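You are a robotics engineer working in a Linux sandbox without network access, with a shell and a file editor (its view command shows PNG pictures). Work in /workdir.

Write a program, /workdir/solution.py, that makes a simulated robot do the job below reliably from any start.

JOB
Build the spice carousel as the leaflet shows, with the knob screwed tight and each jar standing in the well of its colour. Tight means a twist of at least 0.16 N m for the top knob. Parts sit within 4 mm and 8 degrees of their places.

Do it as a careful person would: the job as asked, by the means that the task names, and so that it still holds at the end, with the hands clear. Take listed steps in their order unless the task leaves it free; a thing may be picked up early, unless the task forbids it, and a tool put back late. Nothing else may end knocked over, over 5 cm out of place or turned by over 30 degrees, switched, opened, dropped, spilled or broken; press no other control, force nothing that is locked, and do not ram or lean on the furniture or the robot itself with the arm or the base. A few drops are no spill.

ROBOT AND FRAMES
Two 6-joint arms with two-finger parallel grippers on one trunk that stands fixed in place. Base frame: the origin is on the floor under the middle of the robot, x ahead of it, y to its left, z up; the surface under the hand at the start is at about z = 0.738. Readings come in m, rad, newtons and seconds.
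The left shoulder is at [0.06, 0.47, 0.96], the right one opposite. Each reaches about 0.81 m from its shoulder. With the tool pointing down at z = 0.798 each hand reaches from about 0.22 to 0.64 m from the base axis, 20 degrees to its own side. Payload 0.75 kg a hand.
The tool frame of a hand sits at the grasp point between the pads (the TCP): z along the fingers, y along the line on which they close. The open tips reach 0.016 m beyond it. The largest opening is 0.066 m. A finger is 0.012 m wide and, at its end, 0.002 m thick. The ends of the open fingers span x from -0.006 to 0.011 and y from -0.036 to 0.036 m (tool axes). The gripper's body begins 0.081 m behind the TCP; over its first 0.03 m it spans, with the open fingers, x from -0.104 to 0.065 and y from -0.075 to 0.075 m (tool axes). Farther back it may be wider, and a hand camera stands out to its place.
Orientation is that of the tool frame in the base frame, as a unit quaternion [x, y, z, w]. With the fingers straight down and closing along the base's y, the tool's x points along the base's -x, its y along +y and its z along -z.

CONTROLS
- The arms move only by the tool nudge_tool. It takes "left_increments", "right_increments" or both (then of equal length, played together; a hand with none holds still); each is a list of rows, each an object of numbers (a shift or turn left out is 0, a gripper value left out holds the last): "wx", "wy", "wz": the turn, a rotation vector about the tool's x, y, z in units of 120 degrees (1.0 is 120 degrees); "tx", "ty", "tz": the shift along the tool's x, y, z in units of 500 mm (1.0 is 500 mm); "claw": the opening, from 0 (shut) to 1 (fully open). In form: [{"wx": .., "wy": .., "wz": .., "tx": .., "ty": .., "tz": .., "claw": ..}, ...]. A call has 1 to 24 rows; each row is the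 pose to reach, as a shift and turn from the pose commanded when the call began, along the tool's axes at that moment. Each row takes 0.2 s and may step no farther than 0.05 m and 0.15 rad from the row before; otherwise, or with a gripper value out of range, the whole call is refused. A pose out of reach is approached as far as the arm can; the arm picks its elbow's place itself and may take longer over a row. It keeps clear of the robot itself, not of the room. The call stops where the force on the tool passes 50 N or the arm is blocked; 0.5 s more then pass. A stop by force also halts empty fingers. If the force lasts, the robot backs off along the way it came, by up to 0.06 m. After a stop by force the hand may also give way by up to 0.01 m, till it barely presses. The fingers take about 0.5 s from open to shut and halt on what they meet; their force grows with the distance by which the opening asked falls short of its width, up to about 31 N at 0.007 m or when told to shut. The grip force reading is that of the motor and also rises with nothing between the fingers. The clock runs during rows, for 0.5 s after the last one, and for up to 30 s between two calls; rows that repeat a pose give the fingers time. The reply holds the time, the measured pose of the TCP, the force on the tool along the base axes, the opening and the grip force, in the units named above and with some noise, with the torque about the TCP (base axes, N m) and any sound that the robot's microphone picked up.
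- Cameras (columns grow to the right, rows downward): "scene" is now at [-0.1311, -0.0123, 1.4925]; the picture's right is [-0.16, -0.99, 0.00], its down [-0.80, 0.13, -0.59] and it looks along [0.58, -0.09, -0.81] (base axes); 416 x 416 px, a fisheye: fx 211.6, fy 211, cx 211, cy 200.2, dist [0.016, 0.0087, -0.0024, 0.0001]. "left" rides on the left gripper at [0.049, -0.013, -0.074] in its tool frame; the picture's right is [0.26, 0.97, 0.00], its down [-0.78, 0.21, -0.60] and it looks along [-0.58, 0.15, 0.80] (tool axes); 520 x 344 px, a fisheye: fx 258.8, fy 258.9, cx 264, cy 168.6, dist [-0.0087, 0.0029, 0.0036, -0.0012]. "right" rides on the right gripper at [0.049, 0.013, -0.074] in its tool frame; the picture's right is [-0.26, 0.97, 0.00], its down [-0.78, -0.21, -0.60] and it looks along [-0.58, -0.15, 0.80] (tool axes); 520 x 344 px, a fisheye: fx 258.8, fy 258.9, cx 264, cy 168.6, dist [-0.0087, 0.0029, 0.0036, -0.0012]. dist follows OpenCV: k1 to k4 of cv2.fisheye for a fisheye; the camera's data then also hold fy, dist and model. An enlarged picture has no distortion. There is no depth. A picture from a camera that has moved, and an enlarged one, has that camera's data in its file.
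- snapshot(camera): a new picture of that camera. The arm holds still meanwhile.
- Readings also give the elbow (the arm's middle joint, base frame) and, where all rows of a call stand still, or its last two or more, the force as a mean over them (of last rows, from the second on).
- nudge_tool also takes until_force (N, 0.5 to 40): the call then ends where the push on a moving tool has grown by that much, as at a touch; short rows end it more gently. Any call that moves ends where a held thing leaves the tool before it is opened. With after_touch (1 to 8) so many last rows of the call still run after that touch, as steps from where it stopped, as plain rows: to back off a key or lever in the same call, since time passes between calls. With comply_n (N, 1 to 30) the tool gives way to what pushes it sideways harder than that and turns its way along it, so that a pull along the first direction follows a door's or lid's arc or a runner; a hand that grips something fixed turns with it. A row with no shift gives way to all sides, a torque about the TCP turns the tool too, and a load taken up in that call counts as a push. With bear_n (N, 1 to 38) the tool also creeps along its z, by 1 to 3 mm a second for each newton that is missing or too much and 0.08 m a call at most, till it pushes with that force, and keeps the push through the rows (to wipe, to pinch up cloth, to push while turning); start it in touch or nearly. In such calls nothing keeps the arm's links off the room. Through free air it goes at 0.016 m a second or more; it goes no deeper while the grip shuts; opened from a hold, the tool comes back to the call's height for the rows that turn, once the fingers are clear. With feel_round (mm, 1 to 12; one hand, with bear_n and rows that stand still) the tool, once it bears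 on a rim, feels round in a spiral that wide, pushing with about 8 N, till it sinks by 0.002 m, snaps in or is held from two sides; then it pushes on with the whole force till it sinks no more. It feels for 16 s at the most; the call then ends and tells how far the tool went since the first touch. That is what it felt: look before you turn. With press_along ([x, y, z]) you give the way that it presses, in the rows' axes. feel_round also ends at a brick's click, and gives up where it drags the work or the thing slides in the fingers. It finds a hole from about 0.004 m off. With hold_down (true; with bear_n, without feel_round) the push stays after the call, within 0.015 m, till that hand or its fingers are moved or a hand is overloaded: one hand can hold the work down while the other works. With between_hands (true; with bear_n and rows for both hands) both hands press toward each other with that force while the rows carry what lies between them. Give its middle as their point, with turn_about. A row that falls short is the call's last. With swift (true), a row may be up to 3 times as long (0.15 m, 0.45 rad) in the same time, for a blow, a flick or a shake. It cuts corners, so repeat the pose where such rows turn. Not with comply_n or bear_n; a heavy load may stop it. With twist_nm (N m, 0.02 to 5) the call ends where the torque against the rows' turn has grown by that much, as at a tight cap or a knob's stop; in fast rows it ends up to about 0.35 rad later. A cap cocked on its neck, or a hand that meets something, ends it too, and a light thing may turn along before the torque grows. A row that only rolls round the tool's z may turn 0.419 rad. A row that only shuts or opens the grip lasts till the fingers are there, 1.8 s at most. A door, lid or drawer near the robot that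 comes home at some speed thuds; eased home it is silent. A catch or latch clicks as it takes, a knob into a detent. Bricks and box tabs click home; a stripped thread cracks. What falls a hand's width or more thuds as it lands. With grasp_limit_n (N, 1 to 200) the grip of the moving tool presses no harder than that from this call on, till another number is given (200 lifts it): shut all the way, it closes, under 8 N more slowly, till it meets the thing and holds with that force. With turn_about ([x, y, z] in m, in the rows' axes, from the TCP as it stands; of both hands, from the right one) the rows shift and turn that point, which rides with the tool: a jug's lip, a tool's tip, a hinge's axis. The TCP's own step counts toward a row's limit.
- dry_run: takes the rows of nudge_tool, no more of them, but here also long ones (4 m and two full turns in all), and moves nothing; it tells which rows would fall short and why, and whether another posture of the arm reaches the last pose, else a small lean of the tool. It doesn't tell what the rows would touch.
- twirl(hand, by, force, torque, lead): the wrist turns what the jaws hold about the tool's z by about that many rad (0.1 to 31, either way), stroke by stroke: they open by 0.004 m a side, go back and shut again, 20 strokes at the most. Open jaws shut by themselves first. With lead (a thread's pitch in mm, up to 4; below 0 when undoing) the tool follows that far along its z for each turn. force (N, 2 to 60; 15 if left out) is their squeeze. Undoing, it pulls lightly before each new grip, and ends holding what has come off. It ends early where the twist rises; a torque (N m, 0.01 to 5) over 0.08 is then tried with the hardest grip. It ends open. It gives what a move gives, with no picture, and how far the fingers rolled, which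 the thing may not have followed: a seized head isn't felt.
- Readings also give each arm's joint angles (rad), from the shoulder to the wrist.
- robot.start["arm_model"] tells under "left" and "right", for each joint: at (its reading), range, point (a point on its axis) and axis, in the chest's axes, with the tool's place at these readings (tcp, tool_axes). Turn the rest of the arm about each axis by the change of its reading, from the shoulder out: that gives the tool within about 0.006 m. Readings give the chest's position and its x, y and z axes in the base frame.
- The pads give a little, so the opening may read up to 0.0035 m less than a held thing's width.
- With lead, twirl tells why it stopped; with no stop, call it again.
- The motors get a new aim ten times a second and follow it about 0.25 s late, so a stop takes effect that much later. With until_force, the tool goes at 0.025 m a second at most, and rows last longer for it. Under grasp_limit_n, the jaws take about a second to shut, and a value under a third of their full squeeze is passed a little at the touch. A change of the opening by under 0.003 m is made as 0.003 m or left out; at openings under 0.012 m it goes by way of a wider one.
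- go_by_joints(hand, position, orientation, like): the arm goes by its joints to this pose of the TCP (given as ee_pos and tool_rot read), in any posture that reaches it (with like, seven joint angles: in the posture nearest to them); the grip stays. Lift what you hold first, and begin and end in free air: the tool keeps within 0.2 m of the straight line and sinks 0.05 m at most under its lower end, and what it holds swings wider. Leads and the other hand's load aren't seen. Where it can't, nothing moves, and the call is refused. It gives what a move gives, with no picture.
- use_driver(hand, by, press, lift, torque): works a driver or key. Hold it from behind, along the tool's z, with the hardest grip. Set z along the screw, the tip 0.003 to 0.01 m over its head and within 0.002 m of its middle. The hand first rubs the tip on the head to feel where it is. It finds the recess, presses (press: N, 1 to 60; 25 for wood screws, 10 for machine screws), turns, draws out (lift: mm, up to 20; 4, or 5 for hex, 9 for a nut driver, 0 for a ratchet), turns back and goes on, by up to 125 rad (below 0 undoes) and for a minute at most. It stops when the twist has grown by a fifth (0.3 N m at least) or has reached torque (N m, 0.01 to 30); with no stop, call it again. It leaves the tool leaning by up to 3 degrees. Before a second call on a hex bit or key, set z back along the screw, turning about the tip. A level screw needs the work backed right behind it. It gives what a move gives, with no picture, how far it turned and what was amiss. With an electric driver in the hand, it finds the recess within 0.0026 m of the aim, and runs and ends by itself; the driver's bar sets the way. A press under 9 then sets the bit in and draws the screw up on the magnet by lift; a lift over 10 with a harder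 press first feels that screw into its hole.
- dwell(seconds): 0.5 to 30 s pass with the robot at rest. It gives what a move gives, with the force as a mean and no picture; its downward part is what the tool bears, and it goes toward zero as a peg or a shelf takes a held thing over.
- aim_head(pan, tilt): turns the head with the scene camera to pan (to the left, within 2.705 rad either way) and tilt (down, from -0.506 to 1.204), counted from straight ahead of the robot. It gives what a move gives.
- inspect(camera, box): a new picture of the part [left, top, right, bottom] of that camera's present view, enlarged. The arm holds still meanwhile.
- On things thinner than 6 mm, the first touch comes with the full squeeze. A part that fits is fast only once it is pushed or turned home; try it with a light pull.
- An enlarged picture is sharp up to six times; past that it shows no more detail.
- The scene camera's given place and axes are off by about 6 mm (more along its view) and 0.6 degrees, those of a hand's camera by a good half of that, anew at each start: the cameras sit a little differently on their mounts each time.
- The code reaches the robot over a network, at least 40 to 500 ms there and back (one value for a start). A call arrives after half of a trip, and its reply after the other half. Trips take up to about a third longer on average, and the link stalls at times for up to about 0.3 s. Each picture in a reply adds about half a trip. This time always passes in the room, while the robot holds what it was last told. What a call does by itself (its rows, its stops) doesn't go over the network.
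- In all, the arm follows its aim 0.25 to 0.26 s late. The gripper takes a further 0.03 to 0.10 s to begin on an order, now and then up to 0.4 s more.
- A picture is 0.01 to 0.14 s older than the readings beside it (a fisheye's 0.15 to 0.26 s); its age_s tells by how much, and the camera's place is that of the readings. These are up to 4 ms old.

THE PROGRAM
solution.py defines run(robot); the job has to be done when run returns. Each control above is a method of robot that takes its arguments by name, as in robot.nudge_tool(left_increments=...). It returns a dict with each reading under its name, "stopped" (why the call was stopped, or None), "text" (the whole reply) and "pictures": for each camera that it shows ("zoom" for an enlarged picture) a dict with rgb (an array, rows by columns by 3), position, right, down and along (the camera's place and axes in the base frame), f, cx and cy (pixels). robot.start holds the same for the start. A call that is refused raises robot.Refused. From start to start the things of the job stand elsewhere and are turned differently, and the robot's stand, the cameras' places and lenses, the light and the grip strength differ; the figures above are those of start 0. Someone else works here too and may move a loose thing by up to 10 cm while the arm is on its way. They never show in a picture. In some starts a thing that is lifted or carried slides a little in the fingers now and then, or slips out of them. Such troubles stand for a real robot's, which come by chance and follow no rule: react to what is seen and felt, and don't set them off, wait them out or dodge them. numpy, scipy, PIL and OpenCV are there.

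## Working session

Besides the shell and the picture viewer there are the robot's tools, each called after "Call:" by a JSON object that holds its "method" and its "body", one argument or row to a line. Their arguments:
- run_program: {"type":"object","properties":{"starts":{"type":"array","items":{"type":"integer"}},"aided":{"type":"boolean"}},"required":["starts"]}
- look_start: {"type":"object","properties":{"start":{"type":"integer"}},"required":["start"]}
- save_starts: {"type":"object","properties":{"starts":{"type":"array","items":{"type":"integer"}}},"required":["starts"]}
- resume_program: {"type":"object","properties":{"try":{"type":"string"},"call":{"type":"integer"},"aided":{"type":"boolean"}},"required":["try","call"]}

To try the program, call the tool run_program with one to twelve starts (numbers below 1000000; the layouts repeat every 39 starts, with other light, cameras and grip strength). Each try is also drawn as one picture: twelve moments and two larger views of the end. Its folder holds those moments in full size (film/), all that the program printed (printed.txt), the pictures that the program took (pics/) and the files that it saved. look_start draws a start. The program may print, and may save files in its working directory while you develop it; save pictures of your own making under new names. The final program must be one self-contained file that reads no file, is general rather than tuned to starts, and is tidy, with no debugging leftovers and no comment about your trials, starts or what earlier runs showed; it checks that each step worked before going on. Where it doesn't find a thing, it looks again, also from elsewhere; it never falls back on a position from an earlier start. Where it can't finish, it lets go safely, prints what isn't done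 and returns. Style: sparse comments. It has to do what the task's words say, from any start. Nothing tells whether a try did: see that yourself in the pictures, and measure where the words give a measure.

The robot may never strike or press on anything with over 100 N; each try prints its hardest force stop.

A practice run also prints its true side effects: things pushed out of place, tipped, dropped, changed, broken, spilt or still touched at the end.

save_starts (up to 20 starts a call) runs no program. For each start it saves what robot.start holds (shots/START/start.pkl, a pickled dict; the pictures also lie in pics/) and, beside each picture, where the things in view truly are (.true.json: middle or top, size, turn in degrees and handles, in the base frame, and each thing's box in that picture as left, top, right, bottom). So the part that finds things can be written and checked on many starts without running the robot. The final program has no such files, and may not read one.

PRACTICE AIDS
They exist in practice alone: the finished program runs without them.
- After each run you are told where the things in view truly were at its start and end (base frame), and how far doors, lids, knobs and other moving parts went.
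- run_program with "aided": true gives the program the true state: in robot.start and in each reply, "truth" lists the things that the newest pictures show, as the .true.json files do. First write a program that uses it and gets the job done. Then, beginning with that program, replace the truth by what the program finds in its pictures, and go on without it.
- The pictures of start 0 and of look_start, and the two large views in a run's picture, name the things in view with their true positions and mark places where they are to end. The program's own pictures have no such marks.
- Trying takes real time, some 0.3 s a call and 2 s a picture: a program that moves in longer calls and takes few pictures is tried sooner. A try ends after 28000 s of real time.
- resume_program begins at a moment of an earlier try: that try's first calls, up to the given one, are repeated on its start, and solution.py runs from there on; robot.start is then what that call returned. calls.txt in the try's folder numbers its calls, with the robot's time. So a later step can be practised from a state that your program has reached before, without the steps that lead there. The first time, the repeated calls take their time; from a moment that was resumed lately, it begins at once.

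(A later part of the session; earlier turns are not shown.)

```bash
cd /workdir && cat src/p5_planner.py src/p6_worker.py
```

```text
# ---------------------------------------------------------------- planning

# How high the fingertips stand on each kind of thing, mm.
TIP_HEIGHT = {'foot': 30, 'bearing': 1.8, 'large tray': 20, 'column': 45, 'small tray': 58, 'knob': 6, 'jar': 50}
LEANS = np.array([0, 14, 27, 38, 49, 56, 64, -14]) * DEG
PAD = 0.01 * Z
STAND_OFF, LEAST_GAP, GOOD_GAP = 0.07, 0.004, 0.014
TAKE_SLACK, RELEASE_SLACK = 0.018, 0.011
NOTHING = np.zeros((0, 3))

Hold = namedtuple('Hold', 'cost arm tool place blockers swept')
Move = namedtuple('Move', 'cost take put')
Spot = namedtuple('Spot', 'cost at blockers ground')


def cheapest(options):
    return min(filter(None, options), key=lambda option: option.cost, default=None)


def backed(tool, by):
    return tool @ pose(np.multiply.outer(by, -Z))


def raised(frame, by):
    return shifted(frame, np.multiply.outer(by, Z))


def strain(joints):
    """How awkward a posture is; infinite where the arm cannot take it well."""
    margin = np.minimum(joints - JOINT_LOW, JOINT_HIGH - joints)
    cost = 0.5 * np.exp(-margin.clip(0) / 0.2).sum(-1) + 0.08 * (joints[..., [3, 5]] ** 2).sum(-1)
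    return np.where(margin.min(-1) > 0, cost, np.inf)


class Planner:
    def __init__(self, scene, arms):
        self.scene, self.arms = scene, arms
        self.borders = None

    def mark_table(self):
        """Takes the table to reach at least as far as the things on it."""
        feet = np.vstack([apply(thing.pose, thing.skin()) for thing in self.scene.things])
        self.borders = ConvexHull(feet[:, :2]).equations

    def table_spots(self, radius):
        spots = np.array(list(itertools.product(*map(np.arange, *WORK_AREA, (0.012, 0.012)), self.scene.table.at[2:])))
        return spots[(spots[:, :2] @ self.borders[:, :2].T + self.borders[:, 2]).max(1) < -radius]

    def loose(self, thing):
        return thing.parent is self.scene.table and thing not in (self.scene.foot, self.scene.leaflet)

    def others(self, frame):
        return [thing for thing in self.scene.things if frame not in thing.lineage()]

    def sweep(self, arm, joints, opening, load=NOTHING):
        """Points on the hand, its load and the underside of the forearm along these postures."""
        hand = apply(arm.tool_at(joints), np.vstack([hand_skin(arm.side, round(opening / MM)), load]))
        elbow, wrist, _ = forward(arm.side, joints + arm.error[:6])
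        shell = 0.04 * np.vstack([CIRCLE[::3], unit(CIRCLE[::3] - Z), -Z])
        forearm = np.linspace(wrist, elbow, 11)[:6, :, None] + shell
        return np.vstack([hand.reshape(-1, 3), forearm.reshape(-1, 3)])

    def gaps(self, points, things):
        """The room between the points and each thing, and lastly the table."""
        gaps = []
        for thing in things:
            near = points[abs(points[:, 1] - thing.middle[1]) < thing.bulk + 0.03]
            near = near[norm(near - thing.middle, axis=1) < thing.bulk + 0.03]
            gaps.append(thing.distance(near).min() if len(near) else 0.03)
        return np.array(gaps + [points[:, 2].min() - self.scene.table.at[2]])

    def tools_on(self, thing, place, lean):
        """The tool's poses all round a thing at this place, leaning so far from its axis."""
        height = TIP_HEIGHT[thing.kind] * self.scene.mm + 6 * MM * (np.cos(lean) + abs(np.sin(lean)))
        return place @ pose(height * Z) @ about(Z, np.arange(0, 360, 10) * DEG) @ about(Y, np.pi - lean) @ pose(-PAD)

    def hold(self, arm, thing, place, lean, way, slack):
        """The best way to stand the hand on a thing that comes or goes straight along `way`."""
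        tools = self.tools_on(thing, place, lean)[:, None]
        empty = arm.joints_for(backed(tools, np.linspace(0, STAND_OFF, 4)))
        laden = arm.joints_for(shifted(tools, np.linspace(0, way, 2 + int(norm(way) / 0.03))))
        strains = np.hstack([strain(empty), strain(laden)]).max(1) + 0.3 * abs(lean - 20 * DEG)
        others, best = self.others(thing), None
        for k in np.argsort(strains):
            if strains[k] >= (best.cost if best else np.inf):
                break
            swept = np.vstack([self.sweep(arm, empty[k], thing.grip_width + slack),
                               self.sweep(arm, laden[k, 1:], thing.grip_width)])
            *gaps, over_table = self.gaps(swept, others)
            blockers = [other for other, gap in zip(others, gaps) if gap < LEAST_GAP]
            if over_table > MM and all(map(self.loose, blockers)):
                cost = strains[k] + 2 * np.clip(1 - min(gaps) / GOOD_GAP, 0, 1) + sum(3 + 40 * b.radius for b in blockers)
                best = cheapest([best, Hold(cost, arm, tools[k, 0], place, blockers, swept)])
        return best

    def takes(self, thing, place, leans=LEANS):
        holds = {(arm, lean): self.hold(arm, thing, place, lean, 0.025 * Z, TAKE_SLACK) for arm in self.arms for lean in leans}
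        return {way: hold for way, hold in holds.items() if hold}

    def puts(self, thing, place, rise, ways):
        holds = {(arm, lean): self.hold(arm, thing, place, lean, rise * Z, RELEASE_SLACK) for arm, lean in ways}
        return {way: hold for way, hold in holds.items() if hold}

    def drag(self, way):
        foot = self.scene.foot
        return cheapest(self.hold(arm, foot, foot.pose, lean, way, TAKE_SLACK) for arm in self.arms for lean in LEANS[4:6])

    def twist(self, arm, thing, place):
        """Angles that turn the held thing to and fro at this place, as far as the hand has room."""
        limits = []
        for turns in np.outer([1, -1], np.arange(4, 29, 4) * DEG):
            joints = arm.joints_for(place @ about(Z, turns) @ inv(thing.local))
            others = [other for other in self.others(arm) if other is not self.scene.foot]
            fits = [np.isfinite(strain(one)) and self.gaps(self.sweep(arm, one[None], arm.opening), others).min() > LEAST_GAP
                    for one in joints[1:]]
            limits.append(turns[(fits + [False]).index(False)])
        return np.interp(np.arange(17), [0, 4, 12, 16], [0, *limits, 0])

    @staticmethod
    def pair(takes, puts):
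        return cheapest(Move(takes[way].cost + puts[way].cost, takes[way], puts[way]) for way in takes if way in puts)

    def free_spots(self, thing, keep_clear, stages):
        """Places on the table for a thing, the best first: near, roomy and in easy reach at each stage."""
        spots = self.table_spots(thing.radius)
        low = keep_clear[keep_clear[:, 2] < self.scene.table.at[2] + thing.height + GOOD_GAP]
        taken = np.vstack([apply(other.pose, other.skin()) for other in self.others(thing)])
        room = cKDTree(taken[:, :2]).query(spots[:, :2])[0] - thing.radius
        free = (room > 0.028) & (cKDTree(low[:, :2]).query(spots[:, :2])[0] > thing.radius + GOOD_GAP)
        cost = 0.5 * norm(spots - thing.at, axis=1) - 4 * room.clip(0, 0.07)
        for ways in stages:
            cost += 5 * np.min([abs(arm.reach(spots) - 0.43 - 0.2 * np.sin(lean)) - 0.12 for arm, lean in ways], 0).clip(0)
        chosen = []
        for spot in spots[free][np.argsort(cost[free])]:
            if len(chosen) < 12 and all(norm(spot - other) > 0.05 for other in chosen):
                chosen.append(spot)
        return [pose(spot) for spot in chosen]

    def aside(self, thing, keep_clear, onward=None):
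        """A move to a free spot; with `onward`, to one from which one of these holds can follow."""
        takes, moves = self.takes(thing, thing.pose), []
        for place in self.free_spots(thing, keep_clear, filter(None, (takes, onward))):
            move = self.pair(takes, self.puts(thing, place, 0.025, takes))
            if move and onward:
                after = self.pair(self.takes(thing, place, {lean for _, lean in onward}), onward)
                move = after and move._replace(cost=move.cost + after.cost)
            if move and not move.put.blockers:
                moves.append(move)
            if len(moves) == 2:
                break
        return cheapest(moves)

    def relay(self, thing, keep_clear, puts):
        """A move that lets one of these holds follow, or at least hands the thing to their arm."""
        any_lean = {(arm, lean): hold for (arm, _), hold in puts.items() for lean in LEANS}
        return self.aside(thing, keep_clear, puts) or self.aside(thing, keep_clear, any_lean)

    def route(self, arm, goal):
        """Legs of joint angles from where the arm is to the goal, as low as keeps clear of everything."""
        held, others = self.scene.riding(arm), self.others(arm)
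        load = np.vstack([NOTHING] + [apply(inv(arm.pose) @ thing.pose, thing.skin()) for thing in held])
        ends = np.array([arm.joints, goal])
        tools = arm.tool_at(ends)
        at_ends = self.gaps(self.sweep(arm, ends, arm.opening, load), others) - 2 * MM

        def clear(leg, room):
            swept = self.sweep(arm, paced(arm.side, leg, 0.015, 0.1), arm.opening, load)
            return (self.gaps(swept, others) >= np.minimum(at_ends, room)).all()

        def exits(tool, height, room):
            moves = np.vstack([0 * X, 0.06 * CIRCLE[::4]]) + max(height - origin(tool)[2], 0) * Z
            legs = (arm.joints_for(shifted(tool, np.linspace(0, move, 6))).clip(JOINT_LOW, JOINT_HIGH) for move in moves)
            return [leg for leg in legs if clear(leg, room)]

        for room, rise in itertools.product((0.022, 0.012, 0.005), (0, 0.04, 0.08, 0.13, 0.18, 0.24, 0.3)):
            firsts, lasts = (exits(tool, origin(tools)[:, 2].min() + rise, room) for tool in tools)
            for first, last in itertools.product(firsts[:1 if room > 0.02 else 4], lasts[:1 if rise < 0.08 else 7]):
                across = np.array([first[-1], last[-1]])
                if clear(across, room):
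                    return first, across, last[::-1]
        raise Trouble(f'the {arm.name} arm finds no free way')

    def work_spots(self):
        """Places for the foot where one hand can stand upright over it and the other reaches it too."""
        foot, knob, options = self.scene.foot, self.scene.parts['knob'], []
        spots = np.vstack([foot.at, self.table_spots(foot.radius - 0.01)])
        near, far = np.sort([arm.reach(spots) for arm in self.arms], 0)
        for k in np.flatnonzero((near < 0.53) & (far < 0.65)):
            track = np.linspace(foot.at, spots[k], 20)[:, None] + foot.radius * CIRCLE
            ground = np.vstack([*track, self.surround(spots[k])])
            blockers = [other for other in self.others(foot) if other.distance(ground).min() < 0.01]
            cost = norm(spots[k] - foot.at) + 2.5 * far[k] + sum(0.03 + other.radius for other in blockers)
            cost += 0.08 * (min(self.arms, key=lambda arm: arm.reach(spots[k])).reach(knob.at) > 0.7)
            options.append(Spot(cost, spots[k], blockers, ground))
        return sorted(options, key=lambda option: option.cost)

    def surround(self, spot):
        """Points that cover the ground which the carousel needs."""
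        radius = self.scene.parts['large tray'].radius + 0.012
        return spot + np.vstack([share * radius * CIRCLE for share in (0.25, 0.5, 0.75, 1)])


# ---------------------------------------------------------------- looking

# Where each hand looks from to calibrate itself: x, y to its own side, height over the table (m),
# then its heading from the line to the shoulder, its lean and its spin (degrees).
LOOKOUTS = [(0.42, 0.40, 0.22, 0, 0, 0), (0.36, 0.20, 0.31, 0, 0, 90), (0.36, 0.08, 0.31, 0, 0, -110),
            (0.48, 0.30, 0.16, 0, 0, -60), (0.42, 0.25, 0.22, 45, 35, -150), (0.46, 0.30, 0.22, -40, 35, 150),
            (0.42, 0.00, 0.28, 0, 20, 0), (0.45, 0.32, 0.13, 50, 30, 0), (0.40, 0.28, 0.12, 0, 0, 130)]
VIEW_SLACK = spread(0.5, 0.5, 0.12, 0.12)
FAIR_MATCH = 0.5


class Looker:
    """Moves the arms through free air and keeps the scene up to date."""

    def __init__(self, robot):
        self.link, self.scene = Link(robot), Scene()
        self.arms = [Arm(self.link, name) for name in ('left', 'right')]
        self.head = Head(self.link, self.arms)
        self.finder, self.planner = Finder(self.scene), Planner(self.scene, self.arms)

    def rest(self, arm):
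        if abs(arm.joints - arm.rest).max() > 0.1:
            arm.follow(self.planner.route(arm, arm.rest))
        if not arm.aim_known:
            arm.find_aim()

    def travel(self, arm, tool):
        for other in self.arms:
            if other is not arm:
                self.rest(other)
        arm.follow(self.planner.route(arm, arm.joints_for(tool).clip(JOINT_LOW - 0.08, JOINT_HIGH + 0.015)))

    def table_views(self):
        for arm in self.arms:
            self.rest(arm)
        self.link.call('aim_head', pan=0.0, tilt=0.9)
        self.head.look()
        spots = itertools.product((0.33, 0.62), (0.42, 0.14, -0.14, -0.42), self.scene.table.at[2:] + 0.03)
        return [self.head.enlarge(np.array(spot), 0.21) for spot in spots]

    def hand_views(self, arm):
        """Pictures from those lookouts that are clear of everything."""
        for x, y, height, *angles in LOOKOUTS:
            spot = np.array([x, -arm.side * y, self.scene.table.at[2] + height])
            heading, lean, spin = np.array(angles) * DEG * [arm.side, 1, arm.side]
            tool = pose(spot, (bearing_of(spot - arm.shoulder) + heading) * Z) @ about(Y, np.pi - lean) @ about(Z, spin)
            joints = arm.joints_for(tool).clip(JOINT_LOW, JOINT_HIGH)
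            if self.planner.gaps(self.planner.sweep(arm, joints[None], arm.opening), self.scene.things).min() > 0.02:
                self.travel(arm, arm.tool_at(joints))
                yield arm.look()

    def calibrate(self, views):
        scene = self.scene
        doubts = {thing: spread(20, yaw=3) for thing in scene.things}
        doubts.update({view: VIEW_SLACK for view in views if view.rig is not self.head})
        doubts[scene.table] = spread(z=10)
        scene.fit(views, scene.things, doubts, rigs=self.arms + [self.head], scale_doubt=0.05)

    def first_survey(self):
        scene, finder = self.scene, self.finder
        for arm in self.arms:
            arm.follow([arm.line(arm.pose, raised(arm.pose, max(scene.table.at[2] + 0.32 - arm.at[2], 0))), arm.rest])
        for _ in range(3):
            views = self.table_views()
            finder.find_foot(views)
            if scene.foot.parent:
                break
        finder.find_leaflet([self.head.wide] + views)
        finder.find(views)
        for arm in self.arms:
            for count, view in enumerate(self.hand_views(arm), 1):
                scene.search([view], view, spread(12, 12, 4, 4), scene.things)
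                scene.fit([view], scene.things, {view: spread(20, 20, 5, 5)}, (6, 4, 3, 2))
                if scene.match([view], scene.things)[0] > 0.6:
                    views.append(view)
                if count in (1, 3):
                    self.calibrate(views)
            if sum(view.rig is arm for view in views) < 4:
                raise Trouble(f'the {arm.name} hand cannot find its bearings')
            self.calibrate(views)
        self.review(views)
        self.calibrate(views)
        self.planner.mark_table()

    def review(self, views):
        """Forgets the places of things that are not seen there, and looks for all that are missing."""
        for thing in self.scene.kit:
            if thing.parent and self.scene.match(views, [thing])[0] < FAIR_MATCH:
                thing.parent = None
        self.finder.find(views)

    def track(self, views, frame, doubt):
        """Fits a frame that should be about where it is thought to be; tells whether it was found."""
        scene, things, tried = self.scene, self.scene.riding(frame), []
        start = frame.local
        for reach in (0, 1, 3):
            frame.local = start
            if reach:
                scene.search(views[:1], frame, reach * doubt)
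            scene.fit(views[:1], things, {frame: doubt}, (6, 4, 2))
            scene.fit(views, things, {frame: doubt}, (3, 2, 1.5))
            tried.append((scene.match(views[:1], things)[0], reach, frame.local))
            if tried[-1][0] > 0.75:
                break
        match, _, best = max(tried)
        frame.local = best if match > FAIR_MATCH else start
        return match > FAIR_MATCH
```

```bash
cd /workdir && cat src/p7_job.py dev/trace.py dev/wrap.py dev/load.py dev/replay.py dev/t14.py dev/moves.py; ls runs; cat /workdir/start0/pics/000_scene.json | head -c 1500
```

```text
# ---------------------------------------------------------------- the job

STACK = ('bearing', 'large tray', 'column', 'small tray', 'knob')
STEPS = ('bearing', 'large tray', *LOWER, 'column', 'small tray', 'knob', *UPPER)
HOVER, STROKE, HARDEST_PRESS = 0.015, 0.018, 17.0


class Builder(Looker):
    def locate(self, arm, thing):
        before = thing.at
        if not self.track([arm.look()], thing, spread(3, yaw=2 * (thing.kind in WELLS))):
            raise Trouble(f'the {thing.name} is no longer where it was')
        return thing.at - before

    def grip(self, thing, hold):
        arm, tool = hold.arm, hold.tool
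        arm.set_opening(thing.grip_width + TAKE_SLACK)
        self.travel(arm, backed(tool, STAND_OFF))
        for distance in (0.025, 0):
            tool = shifted(tool, self.locate(arm, thing))
            arm.slide(backed(tool, distance))
        arm.settle(tool, within=0.8 * MM)
        arm.set_opening(0)
        if not -5 * MM < arm.opening - thing.grip_width < 4 * MM:
            raise Trouble(f'the fingers missed the {thing.name}')
        thing.attach(arm)
        thing.local[1, 3] = 0

    def take(self, thing, hold):
        self.grip(thing, hold)
        hold.arm.slide(raised(hold.arm.pose, 0.025))
        self.gauge(hold.arm, thing)

    def gauge(self, arm, thing):
        """Measures how a thing sits in the hand."""
        views = [arm.look()]
        if not self.track(views, thing, spread(1.5, 1.5, 2, 2 * (thing.kind in WELLS))):
            raise Trouble(f'the {thing.name} does not sit well in the hand')
        return views

    def tool_for(self, thing, spot):
        """The tool's pose that stands the held thing upright on this spot."""
        return upright(thing.pose, spot) @ inv(thing.local)

    def release(self, arm, thing, support):
        arm.set_opening(thing.grip_width + RELEASE_SLACK)
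        thing.attach(support, upright(thing.pose, self.seat_of(thing) if support is not self.scene.table else
                                      np.r_[thing.at[:2], support.at[2]]))
        arm.slide(backed(arm.pose, STAND_OFF), 0.012)

    def support_of(self, thing):
        if thing.colour:
            return self.scene.parts['large tray' if thing.colour in LOWER else 'small tray']
        return self.scene.foot

    def seat_of(self, thing):
        scene, support = self.scene, self.support_of(thing)
        if thing.colour:
            return origin(support.pose @ pose((WELLS[support.kind][thing.colour] + WELL_FLOOR * Z) * scene.mm))
        below = STACK[:STACK.index(thing.kind)]
        return support.at + (FOOT_TOP * scene.mm + sum(scene.parts[kind].height for kind in below)) * Z

    def set_down(self, thing, hold):
        arm = hold.arm
        self.travel(arm, raised(hold.tool, 0.025))
        self.gauge(arm, thing)
        tool = self.tool_for(thing, origin(hold.place))
        arm.slide(raised(tool, 6 * MM))
        arm.slide(tool, 0.003, learn=False)
        self.release(arm, thing, self.scene.table)

    def clear_away(self, thing, keep_clear, onward=None, depth=0):
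        """Moves a thing to a free spot, and first whatever is in the way of that."""
        for _ in range(4 if depth < 3 else 0):
            move = self.planner.relay(thing, keep_clear, onward) if onward else self.planner.aside(thing, keep_clear)
            if not move:
                break
            if not move.take.blockers:
                self.take(thing, move.take)
                return self.set_down(thing, move.put)
            self.clear_away(move.take.blockers[0], np.vstack([keep_clear, move.take.swept]), depth=depth + 1)
        raise Trouble(f'there is no way to move the {thing.name}')

    def place_foot(self):
        """Slides the foot to where both arms can work on it; it is too heavy to lift."""
        scene, planner, foot = self.scene, self.planner, self.scene.foot
        spot = planner.work_spots()[0]
        for blocker in spot.blockers:
            if blocker.distance(spot.ground).min() < 0.01:
                self.clear_away(blocker, spot.ground)
        while norm(spot.at - foot.at) > 0.012:
            hold = planner.drag(spot.at - foot.at)
            if hold.blockers:
                self.clear_away(hold.blockers[0], np.vstack([spot.ground, hold.swept]))
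                continue
            arm = hold.arm
            self.grip(foot, hold)
            for _ in range(3):
                if norm((spot.at - foot.at)[:2]) > 4 * MM:
                    arm.slide(shifted(arm.pose, spot.at - foot.at), 0.006, learn=False)
            self.release(arm, foot, scene.table)
            self.locate(arm, foot)

    def insert(self, thing, hold, mouth, depth):
        """Lowers the held thing by `depth` past the height `mouth`, trying aside while it lands on a rim."""
        arm, support = hold.arm, self.support_of(thing)
        self.travel(arm, raised(hold.tool, mouth + HOVER - origin(hold.place)[2]))
        for count in range(14):
            views = self.gauge(arm, thing)
            self.track(views, support, spread(1, yaw=3 * (support.kind in WELLS)))
            aside = 0.9 * MM * np.sqrt(max(count - 1, 0)) * level(count * 137.5 * DEG)
            tool = self.tool_for(thing, np.r_[self.seat_of(thing)[:2], mouth] + aside)
            arm.slide(raised(tool, 8 * MM))
            arm.settle(raised(tool, 4 * MM), origin(thing.local))
            arm.slide(raised(tool, -depth), 0.003, learn=False)
            if thing.at[2] < mouth - 0.45 * depth:
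                return
            arm.slide(raised(tool, HOVER))
        raise Trouble(f'the {thing.name} does not go into its place')

    def work_down(self, arm, thing):
        """Slides the held thing down the rod; where it sticks, presses on it and twists it to and fro."""
        place, seat = upright(thing.pose, thing.at * [1, 1, 0]), self.seat_of(thing)[2]
        press, step, stalls = 0.0, STROKE, 0
        while thing.at[2] > seat + MM and stalls < 4:
            start = thing.at[2]
            end = max(start - step, seat - 2 * MM)
            turns = self.planner.twist(arm, thing, raised(place, max(end - STROKE, seat))) if press else np.zeros(3)
            tools = raised(place, np.linspace(start, end, len(turns))) @ about(Z, turns) @ inv(thing.local)
            arm.follow([arm.joints_for(tools)[1:]], 0.021 if press else 0.006, learn=False, press=press)
            gain = start - thing.at[2]
            stalls = (stalls + 1) * (gain < MM)
            press = np.clip(press + (4 if gain < 0.7 * STROKE else -6), 0, HARDEST_PRESS)
            step = np.clip(gain, 0, STROKE) if press else STROKE

    def thread_on(self, thing, hold):
        arm, foot = hold.arm, self.scene.foot
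        self.insert(thing, hold, foot.top[2], 8 * MM)
        self.work_down(arm, thing)
        self.gauge(arm, thing)
        self.release(arm, thing, foot)
        self.track([arm.look()], foot, spread(4))

    def set_in_well(self, jar, hold):
        arm, tray = hold.arm, self.support_of(jar)
        self.insert(jar, hold, tray.at[2] + WELL_RIM * self.scene.mm, 13 * MM)
        self.release(arm, jar, tray)
        self.track([arm.look()], tray, spread(1, yaw=3))

    def screw_on(self, knob, hold):
        scene, arm, foot = self.scene, hold.arm, self.scene.foot
        self.insert(knob, hold, foot.top[2] + 4 * MM, 7 * MM)
        self.gauge(arm, knob)
        for _ in range(4):
            print(arm.act('twirl', hand=arm.name, by=25, force=15, torque=0.25, lead=THREAD_PITCH * scene.foot.scale)['text'][-400:])
            arm.look()
        arm.lose_aim()
        self.release(arm, knob, foot)

    def bring(self, thing):
        scene, planner = self.scene, self.planner
        for _ in range(6):
            seat, keep_clear = self.seat_of(thing), planner.surround(scene.foot.at)
            rise = 0.025 if thing.colour else scene.foot.top[2] + HOVER - seat[2]
            puts = planner.puts(thing, pose(seat), rise, itertools.product(self.arms, [0] if thing.kind == 'knob' else LEANS))
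            if not puts:
                break
            move = planner.pair(planner.takes(thing, thing.pose, {lean for _, lean in puts}), puts)
            if not move:
                self.clear_away(thing, keep_clear, puts)
            elif move.take.blockers or move.put.blockers:
                blocker = (move.take.blockers + move.put.blockers)[0]
                self.clear_away(blocker, np.vstack([keep_clear, move.take.swept, move.put.swept]))
            else:
                self.take(thing, move.take)
                return {'jar': self.set_in_well, 'knob': self.screw_on}.get(thing.kind, self.thread_on)(thing, move.put)
        raise Trouble(f'the {thing.name} cannot be brought to its place')

    def build(self):
        self.first_survey()
        self.place_foot()
        for step in STEPS:
            self.bring({**self.scene.parts, **self.scene.jars}[step])
        for arm in self.arms:
            self.rest(arm)


def run(robot):
    Builder(robot).build()

# ---- dev trace
_NAMES={'carousel foot':'foot','thrust bearing':'bearing','wooden column':'column','large carousel tray':'large tray','small carousel tray':'small tray','top knob':'knob'}
_NAMES.update({s+' jar':c+' jar' for s,c in zip('paprika turmeric oregano cumin ginger cayenne sumac cloves nutmeg'.split(),LOWER+UPPER)})
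_TF=None;_DEPTH=[0];HOOK=None
def _tr(*a):
    global _TF
    _TF=_TF or open('trace.txt','w')
    print(len(REC.log),' '*_DEPTH[0],*a,file=_TF,flush=True)
def _truth(t):
    for k,v in REC.truth.items():
        if _NAMES.get(k)==t.name: return f"| truth d {((t.middle-v['centre'])*1e3).round(1)} tilt {v['tilt']}"
    return ''
def _desc(x):
    if isinstance(x,(Thing,Arm)): return x.name
    if isinstance(x,Hold): return f'{x.arm.name} lean {(np.pi-tilt_of(x.tool))/DEG:.0f} at {origin(x.place).round(3).tolist()} cost {x.cost:.1f}'
    return ''
def _wrap(cls,name):
    f=getattr(cls,name,None)
    if not f: return
    def g(s,*a,**k):
        _tr(name,*map(_desc,a));_DEPTH[0]+=1
        try: return f(s,*a,**k)
        except Trouble as e:
            if not getattr(e,'told',0): e.told=1;_tr('TROUBLE',e)
            raise
        finally: _DEPTH[0]-=1
    setattr(cls,name,g)
for _n in 'first_survey survey grip set_down clear_away place_foot thread_on work_down set_in_well screw_on bring recover'.split(): _wrap(Builder,_n)
_track=Looker.track
def _track2(s,views,frame,doubt,*a,**k):
    b=frame.pose;r=_track(s,views,frame,doubt,*a,**k);m=s.scene.match(views[:1],s.scene.riding(frame))
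    _tr('track',frame.name,'in',getattr(frame.parent,'name','table'),'by',views[0].rig.name,'ok' if r else 'LOST','m %.2f sh %.1f'%m,'moved',((frame.at-origin(b))*1e3).round(1),(turn_of(frame.pose@inv(b))/DEG).round(1),'tilt %.1f'%(tilt_of(frame.pose)/DEG),'h %.1f'%((frame.at[2]-s.scene.table.at[2])*1e3),_truth(frame))
    if HOOK: HOOK(s,views,frame)
    return r
Looker.track=_track2
_follow=Arm.follow
def _follow2(s,legs,pace=0.028,learn=True,**k):
    _follow(s,legs,pace,learn,**k)
    if not learn: _tr('wiggle' if len(legs)>1 else 'slide',(s.miss(s.tool_at(np.atleast_2d(legs[-1])[-1]),PAD)*1e3).round(1),'F',s.reading('wrist_force'),k.get('press',''),*[f'h {(t.at[2]-B.scene.table.at[2])*1e3:.1f} '+_truth(t) for t in B.scene.riding(s)[:1]])
Arm.follow=_follow2
_settle=Arm.settle
def _settle2(s,goal,point=PAD,**k):
    n=len(REC.log);r=_settle(s,goal,point,**k);_tr('settle',len(REC.log)-n,(s.miss(goal,point)*1e3).round(1));return r
Arm.settle=_settle2
_open=Arm.set_opening
def _open2(s,o,**k):
    _open(s,o,**k)
    if o==0:_tr('shut',s.opening,s.reading('gripper_force'))
Arm.set_opening=_open2
_init=Builder.__init__
def _init2(s,r):
    global B
    B=s;_init(s,r)
Builder.__init__=_init2


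# ---- dev wrapper
import pickle as _pk, time as _time, traceback as _tb, os as _os
np.set_printoptions(precision=2,suppress=True,linewidth=200)
class _Rec:
    def __init__(s,robot,old=None,upto=0):
        s.r=robot;s.Refused=robot.Refused;s.old=old[1][:upto] if old else [];s.start=old[0] if old else robot.start;s.log=[];s.truth={}
    def __getattr__(s,n):
        def f(**k):
            if len(s.log)<len(s.old):
                e=s.old[len(s.log)];assert e[0]==n,(len(s.log),e[0],n);r=e[2]
            else:
                try: r=getattr(s.r,n)(**k)
                except s.Refused as x: r=str(x)
            s.log.append((n,k,r))
            if isinstance(r,str): raise s.Refused(r)
            s.truth.update({t['name']:t for t in r.get('truth',[])})
            return r
        return f
_run=run
def run(robot):
    global REC
    REC=_Rec(robot,*( (_pk.load(open(RESUME[0],'rb')),RESUME[1]) if RESUME else ()))
    try: _run(REC)
    except Exception as x: print([(f.name,f.lineno) for f in _tb.extract_tb(x.__traceback__) if f.name!='g'][2:],repr(x)[:300])
    finally:
        _pk.dump((REC.start,REC.log),open('log.pkl','wb'));print('calls',len(REC.log),'cpu',round(_time.process_time()))
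import pickle,time,sys,glob,os
for _f in sorted(glob.glob('/workdir/src/p[0-9]*.py')): exec(compile(open(_f).read(),_f,'exec'))
np.set_printoptions(precision=2,suppress=True,linewidth=220)
NAMES={'carousel foot':'foot','thrust bearing':'bearing','wooden column':'column','large carousel tray':'large tray','small carousel tray':'small tray','top knob':'knob'}
NAMES.update({s+' jar':c+' jar' for s,c in zip('paprika turmeric oregano cumin ginger cayenne sumac cloves nutmeg'.split(),LOWER+UPPER)})
def tpose(t): return pose([*t['centre'][:2],t['foot_top_z'][0]],Z*(t['yaw']-90)*DEG)
def readlog(run):
    st,log=pickle.load(open(f'/workdir/runs/{run}/log.pkl','rb'))
    T={}
    for r in [st]+[e[2] for e in log if not isinstance(e[2],str)]:
        for t in r.get('truth',[]):
            if t['name'] in NAMES: T.setdefault(NAMES[t['name']],t)
    return st,log,T
def views_of(run):
    st,log,T=readlog(run)
    class R: start=st
    link=Link(R);cams={'left':Arm(link,'left'),'right':Arm(link,'right')};cams['scene']=Head(link,list(cams.values()));V=[]
    for n,k,r in log:
        link.readings.update(r);cams['left'].read();cams['right'].read()
        if n in('snapshot','inspect'): V.append(cams[k['camera']].view_of(r['pictures']['zoom' if n=='inspect' else k['camera']]))
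    return cams,V,T
def draw(sc,v,things=None,z=1):
    im=cv2.resize(v.image,None,fx=z,fy=z,interpolation=cv2.INTER_CUBIC).clip(0,255).astype(np.uint8)[...,::-1].copy()
    for _,t,o in sc.outlines([v],things or sc.things):
        off,cl=v.nearest_edges(o,2)
        for p,g in zip(o.pixels,cl*(abs(off)<1.5)):
            x,y=np.round((p+.5)*z-.5).astype(int);im[y:y+1+(z>1),x:x+1+(z>1)]=(0,255,0) if g>.5 else (255,0,255)
    return im
sys.path.insert(0,'/workdir/dev')
from mont import mont
# replay a run offline up to a call; exec this, then B=replay(run,upto)
import pickle,sys,numpy as np
sys.path.insert(0,'/workdir/dev')
from mont import mont
class _Stop(BaseException): pass
def replay(run,upto=10**6,hook=None):
    import os
    src=open(f'/workdir/runs/{run}/solution.py').read();G={'__name__':'sol'};os.chdir('/tmp');exec(compile(src,'sol','exec'),G)
    old=pickle.load(open(f'/workdir/runs/{run}/log.pkl','rb'))
    class R:
        class Refused(Exception): pass
        def __getattr__(s,n):
            def f(**k): raise _Stop()
            return f
    G['REC']=G['_Rec'](R(),old,upto);G['HOOK']=hook
    try: G['_run'](G['REC'])
    except _Stop: pass
    except Exception as e: print(repr(e))
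    os.chdir('/workdir')
    return G
import cv2
def draw(sc,v,things=None,z=1):
    im=cv2.resize(v.image,None,fx=z,fy=z,interpolation=cv2.INTER_CUBIC).clip(0,255).astype(np.uint8)[...,::-1].copy()
    for _,t,o in sc.outlines([v],things or sc.things):
        off,cl=v.nearest_edges(o,2)
        for p,g in zip(o.pixels,cl*(abs(off)<1.5)):
            x,y=np.round((p+.5)*z-.5).astype(int);im[y:y+1+(z>1),x:x+1+(z>1)]=(0,255,0) if g>.5 else (255,0,255)
    return im
exec(open('/workdir/dev/load.py').read())
def jac(side,q):
    T=forward(side,q)[2];M=forward(side,q+1e-6*np.eye(6))[2]
    return np.hstack([origin(M)-origin(T),turn_of(M@inv(T))]).T/1e-6
for run in sys.argv[1:]:
  st,log=pickle.load(open(f'/workdir/runs/{run}/log.pkl','rb'))
  for name,side in (('left',-1),('right',1)):
    aim=None;A=[];B=[]
    for n,k,r in log:
        if isinstance(r,str): continue
        if n=='go_by_joints' and k['hand']==name: aim=pose(k['position'],Rotation.from_quat(k['orientation']).as_rotvec())
        if n=='nudge_tool' and name+'_increments' in k and aim is not None:
            w=k[name+'_increments'][-1];aim=aim@pose([w[c]*.5 for c in('tx','ty','tz')],[w[c]*120*DEG for c in('wx','wy','wz')])
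            q=inverse(side,pose(r[name+'_ee_pos'],Rotation.from_quat(r[name+'_tool_rot']).as_rotvec()))
            A.append(np.c_[q-inverse(side,aim),np.ones(6),joint_loads(q)]);B.append(jac(side,q).T@np.r_[r[name+'_wrist_force'],r[name+'_torque']])
    A=np.array(A);B=np.array(B);print(run,name,len(A))
    for j in range(6):
        c=np.linalg.lstsq(A[:,j],B[:,j],rcond=None)[0];print('  ',j,c,'res',(A[:,j]@c-B[:,j]).std().round(2),'std',B[:,j].std().round(2))
    if len(A)>60:
      for a,b in list(zip(A,B))[-15::2]: print((a[:,0]*1e3).round(0),b.round(1))
exec(open('/workdir/dev/load.py').read())
for run in sys.argv[1:]:
    st,log=pickle.load(open(f'/workdir/runs/{run}/log.pkl','rb'));T={};R=dict(st)
    for i,(n,k,r) in enumerate(log,1):
        if isinstance(r,str): continue
        P=dict(R);R.update(r)
        for t in r.get('truth',[]):
            c=np.array(t['centre']);o=T.get(t['name'],c);T[t['name']]=c
            d=lambda R,c:min(norm(R[h+'_ee_pos']-c) for h in('left','right'))
            if norm(c-o)>.008 and d(P,o)>.105: print(run,i,n,len(list(k.values())[0]) if n=='nudge_tool' else '',t['name'],o,c,'moved %.3f'%norm(c-o),'hand before %.3f after %.3f / %.3f'%(d(P,o),d(R,o),d(R,c)),R['clock'])
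002_start1
004_start0
005_start0
005_start1
006_start0
007_start0
007_start5
007_start9
008_start9
009_start9
010_start1
011_start51
011_start52
011_start53
011_start55
011_start57
011_start59
011_start62
011_start66
011_start70
011_start75
012_start1
013_start1
014_start1
015_start1
016_start1
017_start1
018_start1
019_start1
020_start1
021_start1
022_start1
023_start1
024_start0
024_start2
024_start3
025_start1
026_start1
027_start0
027_start1
028_start0
028_start1
{"position": [-0.1311, -0.0123, 1.4925], "right": [-0.1598, -0.9871, 0.0], "down": [-0.7956, 0.1288, -0.5919], "along": [0.5843, -0.0946, -0.806], "f": 211.6, "cx": 211.0, "cy": 200.2, "fy": 211.0, "dist": [0.016, 0.0087, -0.0024, 0.0001], "model": "fisheye", "age_s": 0.198}
```

```bash
cd /workdir && cut -c1-170 runs/028_start1/trace.txt; ls runs/028_start1
```

```text
0  first_survey
83  place_foot
83   clear_away orange jar 
83    grip orange jar right lean 0 at [0.308, 0.008, 0.746] cost 0.2
88     track orange jar in table by right ok m 0.77 sh 1.0 moved [ 0.3 -0.5  0. ] [-0. -0. -0.] tilt 0.0 h 0.0 | truth d [-6.5 -1.4  1.3] tilt 0
91     track orange jar in table by right ok m 0.90 sh 1.0 moved [-0.  -0.1  0. ] [-0. -0. -0.] tilt 0.0 h 0.0 | truth d [-6.5 -1.4  1.3] tilt 0
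92     settle 0 [-0.7  0.1 -0.3]
93     shut 0.0378 31.2
96    track orange jar in right by right ok m 0.93 sh 0.9 moved [ 0.   0.  -0.1] [-0.7  0.4  0. ] tilt 1.3 h 19.9 | truth d [-7.3 -1.8  1.3] tilt 0
96    set_down orange jar right lean 0 at [0.29, -0.26, 0.746] cost 0.2
99     track orange jar in right by right ok m 0.91 sh 0.9 moved [-0.1  0.5  0.2] [-0.  -0.1  0. ] tilt 0.8 h 26.8 | truth d [-8.7 -1.9  0.1] tilt 0
101     slide [-0.8 -0.6 -0.8] F [0.7 1.4 4.8]  h 0.8 | truth d [-9.2 -2.3  0.2] tilt 1
103   grip foot right lean 49 at [0.421, 0.016, 0.746] cost 0.7
107    track foot in table by right ok m 0.91 sh 0.8 moved [0.6 0.9 0. ] [ 0. -0.  0.] tilt 0.0 h 0.0 | truth d [-7.  -0.4  1.3] tilt 0
110    track foot in table by right ok m 0.93 sh 0.7 moved [ 0.3 -0.9  0. ] [ 0. -0.  0.] tilt 0.0 h 0.0 | truth d [-6.7 -1.3  1.3] tilt 0
111    settle 0 [ 0.1 -0.1 -0.1]
112    shut 0.0088 31.0
113   slide [-9.7  6.1  1.3] F [ 9.8  7.  -9.2]  h -1.3 | truth d [-6.6 -1.1  0. ] tilt 0
114   slide [-8.6  5.8  1.4] F [ 8.4  4.6 -7. ]  h -1.4 | truth d [-7.  -1.  -0.1] tilt 0
115   slide [-6.8  5.   1.2] F [ 8.   5.3 -8.1]  h -1.2 | truth d [-7.1 -1.1  0.1] tilt 0
119   track foot in table by right ok m 0.94 sh 0.8 moved [ 3.3 -3.1  0. ] [ 0. -0. -0.] tilt 0.0 h 0.0 | truth d [-6.9 -1.6  1.3] tilt 0
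119  bring bearing
119   grip bearing left lean 49 at [0.349, -0.129, 0.746] cost 1.8
126    track bearing in table by left ok m 0.73 sh 1.0 moved [ 0.9 -2.4  0. ] [-0. -0.  0.] tilt 0.0 h 0.0 | truth d [-6.4 -3.3  1.4] tilt 0
129    track bearing in table by left ok m 0.60 sh 1.0 moved [0.  0.3 0. ] [ 0. -0.  0.] tilt 0.0 h 0.0 | truth d [-6.4 -3.   1.4] tilt 0
136    settle 6 [ 2.1  2.4 -1.5]
137    shut 0.0378 31.3
140   track bearing in left by left ok m 0.84 sh 0.8 moved [-0.9  0.9  1.1] [-0.4  0.3  0. ] tilt 0.9 h 21.4 | truth d [-7.7 -2.   2.8] tilt 1
140   thread_on bearing left lean 49 at [0.317, 0.011, 0.765] cost 1.9
144    track bearing in left by left ok m 0.79 sh 0.8 moved [ 0.9  1.  -0.4] [0.3 0.1 0. ] tilt 1.3 h 213.5 | truth d [-6.  -1.4  1.9] tilt 1
144    track foot in table by left ok m 0.75 sh 0.1 moved [-0.1  0.8  0. ] [-0.  0. -0.] tilt 0.0 h 0.0 | truth d [-7.  -0.8  1.3] tilt 0
151    settle 6 [ 0.7 -0.7  2.4]
152    slide [ 0.8 -1.2 -0.5] F [ 2.5 -1.5  2.3]  h 195.6 | truth d [-6.8 -1.6  2. ] tilt 1
152    work_down left bearing
153     slide [ -1.2   1.2 -12.8] F [ 1.3  1.  12.2] 0.0 h 190.4 | truth d [-6.6 -1.   1.8] tilt 2
154     slide [-0.7 -2.3 -1.9] F [ 8.7 -7.   3.4] 4.0 h 187.1 | truth d [-6.  -1.3  2.4] tilt 1
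155     slide [-1.4 -2.8  0.4] F [ 9.4 -8.   7.2] 8.0 h 183.3 | truth d [-6.3 -0.8  1.7] tilt 1
156     slide [-1.5 -3.4  1.8] F [ 6.9 -6.4 10.9] 12.0 h 177.7 | truth d [-6.2 -1.2  2.1] tilt 0
157     slide [-1.5 -3.3  2.4] F [ 7.6 -8.1 15.6] 16.0 h 169.8 | truth d [-6.2 -1.3  2.2] tilt 1
158     slide [-1.6 -3.3  1.7] F [ 8.2 -9.3 15.8] 17.0 h 160.2 | truth d [-6.2 -1.3  1.6] tilt 1
159     slide [-1.5 -3.5  0.3] F [ 8.7 -8.4 16. ] 17.0 h 150.4 | truth d [-6.2 -1.1  1.8] tilt 1
160     slide [-1.7 -3.2  0.5] F [ 8.1 -8.2 16.1] 17.0 h 140.1 | truth d [-6.1 -1.4  1.5] tilt 0
161     slide [-1.4 -3.  -0.4] F [ 7.2 -6.8 16.8] 17.0 h 130.2 | truth d [-6.4 -1.6  1.5] tilt 0
162     slide [-1.6 -3.2  0.1] F [ 8.1 -7.8 16.7] 17.0 h 120.2 | truth d [-6.1 -1.4  1.5] tilt 0
163     slide [-1.4 -3.3 -0.3] F [ 9.3 -9.4 13.3] 17.0 h 110.5 | truth d [-6.3 -1.3  1.8] tilt 0
164     slide [-1.4 -3.5 -0.1] F [ 8.5 -7.5 15.8] 17.0 h 100.8 | truth d [-6.3 -1.1  1.2] tilt 0
165     slide [-1.4 -3.5 -0.1] F [ 8.9 -8.6 14.8] 17.0 h 91.3 | truth d [-6.4 -1.1  1.7] tilt 0
166     slide [-1.3 -3.3  0.4] F [ 8.8 -7.3 14. ] 17.0 h 81.4 | truth d [-6.5 -1.3  1.8] tilt 0
167     slide [-1.3 -3.2 -0.2] F [ 6.9 -6.  14.8] 17.0 h 71.7 | truth d [-6.5 -1.4  1. ] tilt 0
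168     slide [-1.3 -3.6  0.4] F [ 7.  -4.9 14.1] 17.0 h 61.6 | truth d [-6.4 -1.   0.9] tilt 0
169     slide [-1.3 -3.5  1.2] F [ 9.1 -9.9 11.1] 17.0 h 50.2 | truth d [-6.4 -1.  -0.4] tilt 1
170     slide [-1.2 -3.5 -1.2] F [ 7.6 -8.2 13.7] 17.0 h 40.0 | truth d [-6.5 -1.1 -0.6] tilt 1
171     slide [-1.1 -3.7 -0.4] F [ 6.8 -6.8 13.4] 17.0 h 30.3 | truth d [-6.7 -0.9 -0.3] tilt 1
172     slide [-1.3 -3.5  0.1] F [ 7.2 -6.1 13.8] 17.0 h 20.4 | truth d [-6.4 -1.1 -1.2] tilt 1
173     slide [-1.5 -4.  -2.7] F [ 7.5 -3.9 16.5] 17.0 h 19.5 | truth d [-7.3 -0.6 -1.1] tilt 1
175    track bearing in left by left ok m 0.80 sh 0.6 moved [-1.1 -2.   2.8] [-0.1 -1.1  0. ] tilt 1.0 h 22.3 | truth d [-8.4 -2.6  1.6] tilt 1
179    track foot in table by left ok m 0.70 sh 1.7 moved [-3.8 -1.2 -0. ] [ 0.  0. -0.] tilt 0.0 h -0.0 | truth d [-10.8  -7.    1.3] tilt 0
179  bring large tray
179   grip large tray left lean 49 at [0.594, 0.414, 0.746] cost 0.7
183    track large tray in table by left ok m 0.68 sh 0.7 moved [-0.5 -0.   0. ] [-0.   0.   0.3] tilt 0.0 h 0.0 | truth d [-7.3 -2.1  1.7] tilt 0
186    track large tray in table by left ok m 0.74 sh 0.6 moved [0.1 0.1 0. ] [-0.  0.  0.] tilt 0.0 h 0.0 | truth d [-7.3 -2.   1.7] tilt 0
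193    settle 6 [-2.8  1.2 -2.1]
194    shut 0.0255 30.9
197   track large tray in left by left ok m 0.79 sh 0.5 moved [-0.4 -0.4  0.3] [-0.1  0.3 -0.5] tilt 0.6 h 22.9 | truth d [-6.2 -1.5  1.6] tilt 1
197   thread_on large tray left lean 49 at [0.313, 0.011, 0.774] cost 1.5
201    track large tray in left by left ok m 0.76 sh 0.5 moved [ 0.4  0.3 -0.4] [-0.2 -0.3 -3. ] tilt 3.5 h 235.1 | truth d [-7.  -1.5  2.7] tilt 4
201    track foot in table by left LOST m 0.00 sh 0.0 moved [0. 0. 0.] [-0. -0. -0.] tilt 0.0 h -0.0 | truth d [-10.8  -7.    1.3] tilt 0
205    settle 3 [-0.1 -0.3  0.5]
206    slide [ -2.4   1.2 -10. ] F [-6.2  5.5  9. ]  h 205.1 | truth d [-6.4 -1.5  2.8] tilt 1
209    track large tray in left by left ok m 0.76 sh 0.5 moved [ 0.2 -0.1 -0.3] [ 0.  -0.1 -0. ] tilt 2.2 h 221.0 | truth d [-6.5 -1.3  2.7] tilt 2
209    track foot in table by left LOST m 0.00 sh 0.0 moved [0. 0. 0.] [-0. -0. -0.] tilt 0.0 h -0.0 | truth d [-10.8  -7.    1.3] tilt 0
216    settle 6 [-1.8 -2.7  2.7]
217    slide [-4.4  1.4  1.6] F [-0.4  2.1  2.9]  h 193.5 | truth d [-6.4 -1.5  2.1] tilt 1
217    work_down left large tray
218     slide [-2.5  1.8  2.1] F [0.8 1.7 3.3] 0.0 h 173.3 | truth d [-6.9 -1.4  2. ] tilt 1
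219     slide [-4.8  4.   1.5] F [1.4 1.7 2.8] 0.0 h 153.8 | truth d [-7.5 -1.6  2.4] tilt 2
220     slide [-6.   4.2  2.1] F [2.3 2.4 4.1] 0.0 h 133.6 | truth d [-7.3 -1.8  2.3] tilt 2
221     slide [-7.8  6.3  1.8] F [2.3 0.3 2.7] 0.0 h 113.8 | truth d [-7.5 -2.   2.5] tilt 2
222     slide [-8.4  6.7  2.6] F [ 3.1 -0.5  2.3] 0.0 h 93.2 | truth d [-7.9 -1.5  2.8] tilt 1
223     slide [-9.5  8.6  3.2] F [3.5 1.1 2.7] 0.0 h 72.0 | truth d [-7.9 -1.5  2.6] tilt 1
224     slide [-9.4 10.7  0.9] F [ 2.6 -1.2  2.4] 0.0 h 53.0 | truth d [-8.  -1.6  1.7] tilt 1
225     slide [-7.2 13.8  1.7] F [-3.9  5.7  2.7] 0.0 h 33.3 | truth d [-7.2 -1.8  1.9] tilt 1
226     slide [-7.1 16.4 -5.6] F [ 3.3 -1.   8.7] 0.0 h 31.7 | truth d [-7.2 -1.5  2.3] tilt 1
227     slide [-5.1 11.3 -1.3] F [ 7.3 -2.7  2. ] 4.0 h 31.3 | truth d [-7.4 -2.2  2. ] tilt 1
228     slide [-2.9 11.3  1.4] F [ 6.6 -4.1  3.3] 8.0 h 29.5 | truth d [-7.6 -2.2  2.2] tilt 1
229     slide [-2.6 11.7 -0.4] F [ 6.7 -3.6  9.5] 12.0 h 28.0 | truth d [-7.9 -1.6  1.7] tilt 0
231    track large tray in left by left ok m 0.74 sh 0.5 moved [-0.2  0.4  1.1] [ 1.2 -0.  -4.7] tilt 0.5 h 29.1 | truth d [-8.1 -1.6  2.7] tilt 0
235    track foot in table by left ok m 0.52 sh 1.0 moved [  6.7 -12.9   0. ] [-0. -0. -0.] tilt 0.0 h 0.0 | truth d [-7.1 -0.9  1.3] tilt 0
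235  bring red jar
235   grip red jar left lean 14 at [0.421, 0.227, 0.746] cost 0.2
239    track red jar in table by left ok m 0.88 sh 1.0 moved [ 0.4 -0.7  0. ] [ 0. -0. -0.] tilt 0.0 h 0.0 | truth d [-6.1 -1.6  1.3] tilt 0
242    track red jar in table by left ok m 0.91 sh 1.0 moved [ 0.1 -0.1  0. ] [-0. -0. -0.] tilt 0.0 h 0.0 | truth d [-5.9 -1.7  1.3] tilt 0
249    settle 6 [-2.4  1.4 -1.1]
250    shut 0.0378 30.8
253   track red jar in left by left ok m 0.79 sh 0.9 moved [-1.4  0.9  0.5] [-0.1  0.2 -0. ] tilt 0.8 h 27.0 | truth d [-6.8 -1.5  1.3] tilt 1
253   set_in_well red jar left lean 14 at [0.324, 0.05, 0.779] cost 0.1
256    track red jar in left by left ok m 0.89 sh 0.9 moved [-0.4  0.5 -0.3] [0.9 0.5 0. ] tilt 1.9 h 64.3 | truth d [-7.5 -1.9  1.6] tilt 2
256    track large tray in foot by left ok m 0.87 sh 0.4 moved [ 0.1 -1.3  0. ] [0.  0.  3.1] tilt 0.0 h 28.1 | truth d [-8.  -2.2  1.8] tilt 0
263    settle 6 [-0.9  0.2 -1.1]
264    slide [-3.   0.8 -2. ] F [-0.8  2.6  7.2]  h 32.7 | truth d [-7.4 -1.8  2.1] tilt 1
268    track large tray in foot by left ok m 0.76 sh 1.7 moved [-0.2 -0.2  0. ] [-0.  -0.  -4.4] tilt 0.0 h 28.1 | truth d [-7.2 -2.4  1.8] tilt 0
268  bring yellow jar
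268   grip yellow jar right lean 14 at [0.293, -0.367, 0.746] cost 0.5
273    track yellow jar in table by right ok m 0.99 sh 1.0 moved [-1.2 -1.4  0. ] [-0.  0. -0.] tilt 0.0 h 0.0 | truth d [-9.4 -1.4  1.3] tilt 0
276    track yellow jar in table by right ok m 0.98 sh 1.0 moved [-0.4 -0.3  0. ] [-0.  0. -0.] tilt 0.0 h 0.0 | truth d [-9.9 -1.6  1.3] tilt 0
277    settle 0 [ 0.1 -0.3  0.7]
278    shut 0.0378 30.8
281   track yellow jar in right by right ok m 0.94 sh 0.9 moved [-0.6  0.4 -0.7] [-0.7  0.3  0. ] tilt 0.9 h 23.0 | truth d [-9.4 -1.3  0.3] tilt 0
281   set_in_well yellow jar right lean 14 at [0.272, 0.018, 0.779] cost 0.1
286    track yellow jar in right by right ok m 0.86 sh 0.9 moved [ 0.1  0.2 -0.3] [ 0.1 -0.4  0. ] tilt 1.2 h 56.6 | truth d [-7.8 -1.8  0.9] tilt 1
286    track large tray in foot by right ok m 0.85 sh 1.0 moved [ 0.   0.4 -0. ] [0.  0.  0.2] tilt 0.0 h 28.1 | truth d [-7.1 -2.   1.8] tilt 0
292    settle 5 [ 0.2 -0.2 -0.2]
293    slide [ 0.1  1.1 -0.8] F [-3.3 -8.9  6.9]  h 31.6 | truth d [-7.  -1.2  0.9] tilt 1
297    track large tray in foot by right ok m 0.78 sh 2.6 moved [ 0.6 -0.2 -0. ] [0.  0.  1.5] tilt 0.0 h 28.1 | truth d [-7.5 -2.2  1.8] tilt 0
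297  bring green jar
297   grip green jar left lean 0 at [0.327, 0.441, 0.746] cost 0.3
303    track green jar in table by left ok m 0.90 sh 1.0 moved [0.3 0.5 0. ] [-0.  0. -0.] tilt 0.0 h 0.0 | truth d [-5.  -0.6  1.3] tilt 0
306    track green jar in table by left ok m 0.87 sh 0.9 moved [2. 1. 0.] [-0.  0. -0.] tilt 0.0 h 0.0 | truth d [-6.  -0.6  1.3] tilt 1
307    TROUBLE the left arm stopped: stopped in row 3 (left hand): the force on the tool passed its limit at 62 N (the readings are from after the stop); the commanded po
calls.txt
film
film.png
log.pkl
pics
printed.txt
solution.py
trace.txt
```

```bash
cd /workdir && cut -c1-170 runs/028_start0/trace.txt | head -90; cat runs/028_start0/printed.txt | tail -5
```

```text
0  first_survey
82  place_foot
82   clear_away white jar 
82    grip white jar right lean 14 at [0.327, -0.122, 0.736] cost 0.1
87     track white jar in table by right ok m 0.83 sh 1.0 moved [0.3 2.  0. ] [ 0. -0.  0.] tilt 0.0 h 0.0 | truth d [ 2.8  0.5 -2.1] tilt 0
90     track white jar in table by right ok m 0.88 sh 1.0 moved [-0.1  0.   0. ] [ 0. -0.  0.] tilt 0.0 h 0.0 | truth d [ 2.7  0.5 -2.1] tilt 0
91     settle 0 [-0.  -0.6 -0.8]
92     shut 0.042 30.9
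95    track white jar in right by right ok m 0.88 sh 0.9 moved [0.3 1.1 1.4] [ 0.9 -0.4 -0. ] tilt 0.7 h 24.0 | truth d [ 2.4  0.5 -1.1] tilt 0
95    set_down white jar right lean 14 at [0.482, -0.116, 0.736] cost 0.1
98     track white jar in right by right ok m 0.92 sh 1.0 moved [-0.5 -0.2 -0.2] [-0.1  0.5  0. ] tilt 0.8 h 23.7 | truth d [ 2.2 -1.3 -2.4] tilt 0
100     slide [  7.  -12.2  -7.3] F [-6.3  2.1 10.9]  h 7.3 | truth d [ 2.1 -0.5 -2.8] tilt 0
102   clear_away black jar 
102    grip black jar right lean 14 at [0.301, -0.027, 0.736] cost 0.1
106     track black jar in table by right ok m 0.93 sh 1.0 moved [0.3 2.3 0. ] [-0.  0.  0.] tilt 0.0 h 0.0 | truth d [ 2.8  1.4 -2.1] tilt 0
109     track black jar in table by right ok m 0.96 sh 1.0 moved [0.2 0.8 0. ] [ 0. -0.  0.] tilt 0.0 h 0.0 | truth d [ 3.   2.2 -2.1] tilt 0
116     settle 6 [-0.4 -1.4  0.4]
117     shut 0.0418 30.7
120    track black jar in right by right ok m 0.81 sh 1.0 moved [-1.9 -2.3  1.4] [-0.7  0.8 -0. ] tilt 0.7 h 24.5 | truth d [ 2.9  0.1 -0.6] tilt 0
120    set_down black jar right lean 14 at [0.554, -0.188, 0.736] cost 0.1
123     track black jar in right by right ok m 0.84 sh 0.9 moved [-0.9 -0.3  0.1] [-0.3  0.2  0. ] tilt 1.7 h 32.7 | truth d [ 1.  -2.4 -3.4] tilt 2
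125     slide [-12.4  -8.2 -13.2] F [ 7.7  2.  14.2]  h 13.2 | truth d [ 2.1 -1.3 -3. ] tilt 0
solution.py:651: RuntimeWarning: invalid value encountered in divide
  scores[top:top + block, left:left + block] = total / (0.65 * hit[:, 2].sum(0) + 0.35 * len(hit))
[('build', 1470), ('place_foot', 1382)] AttributeError("'NoneType' object has no attribute 'blockers'")
calls 127 cpu 31
```

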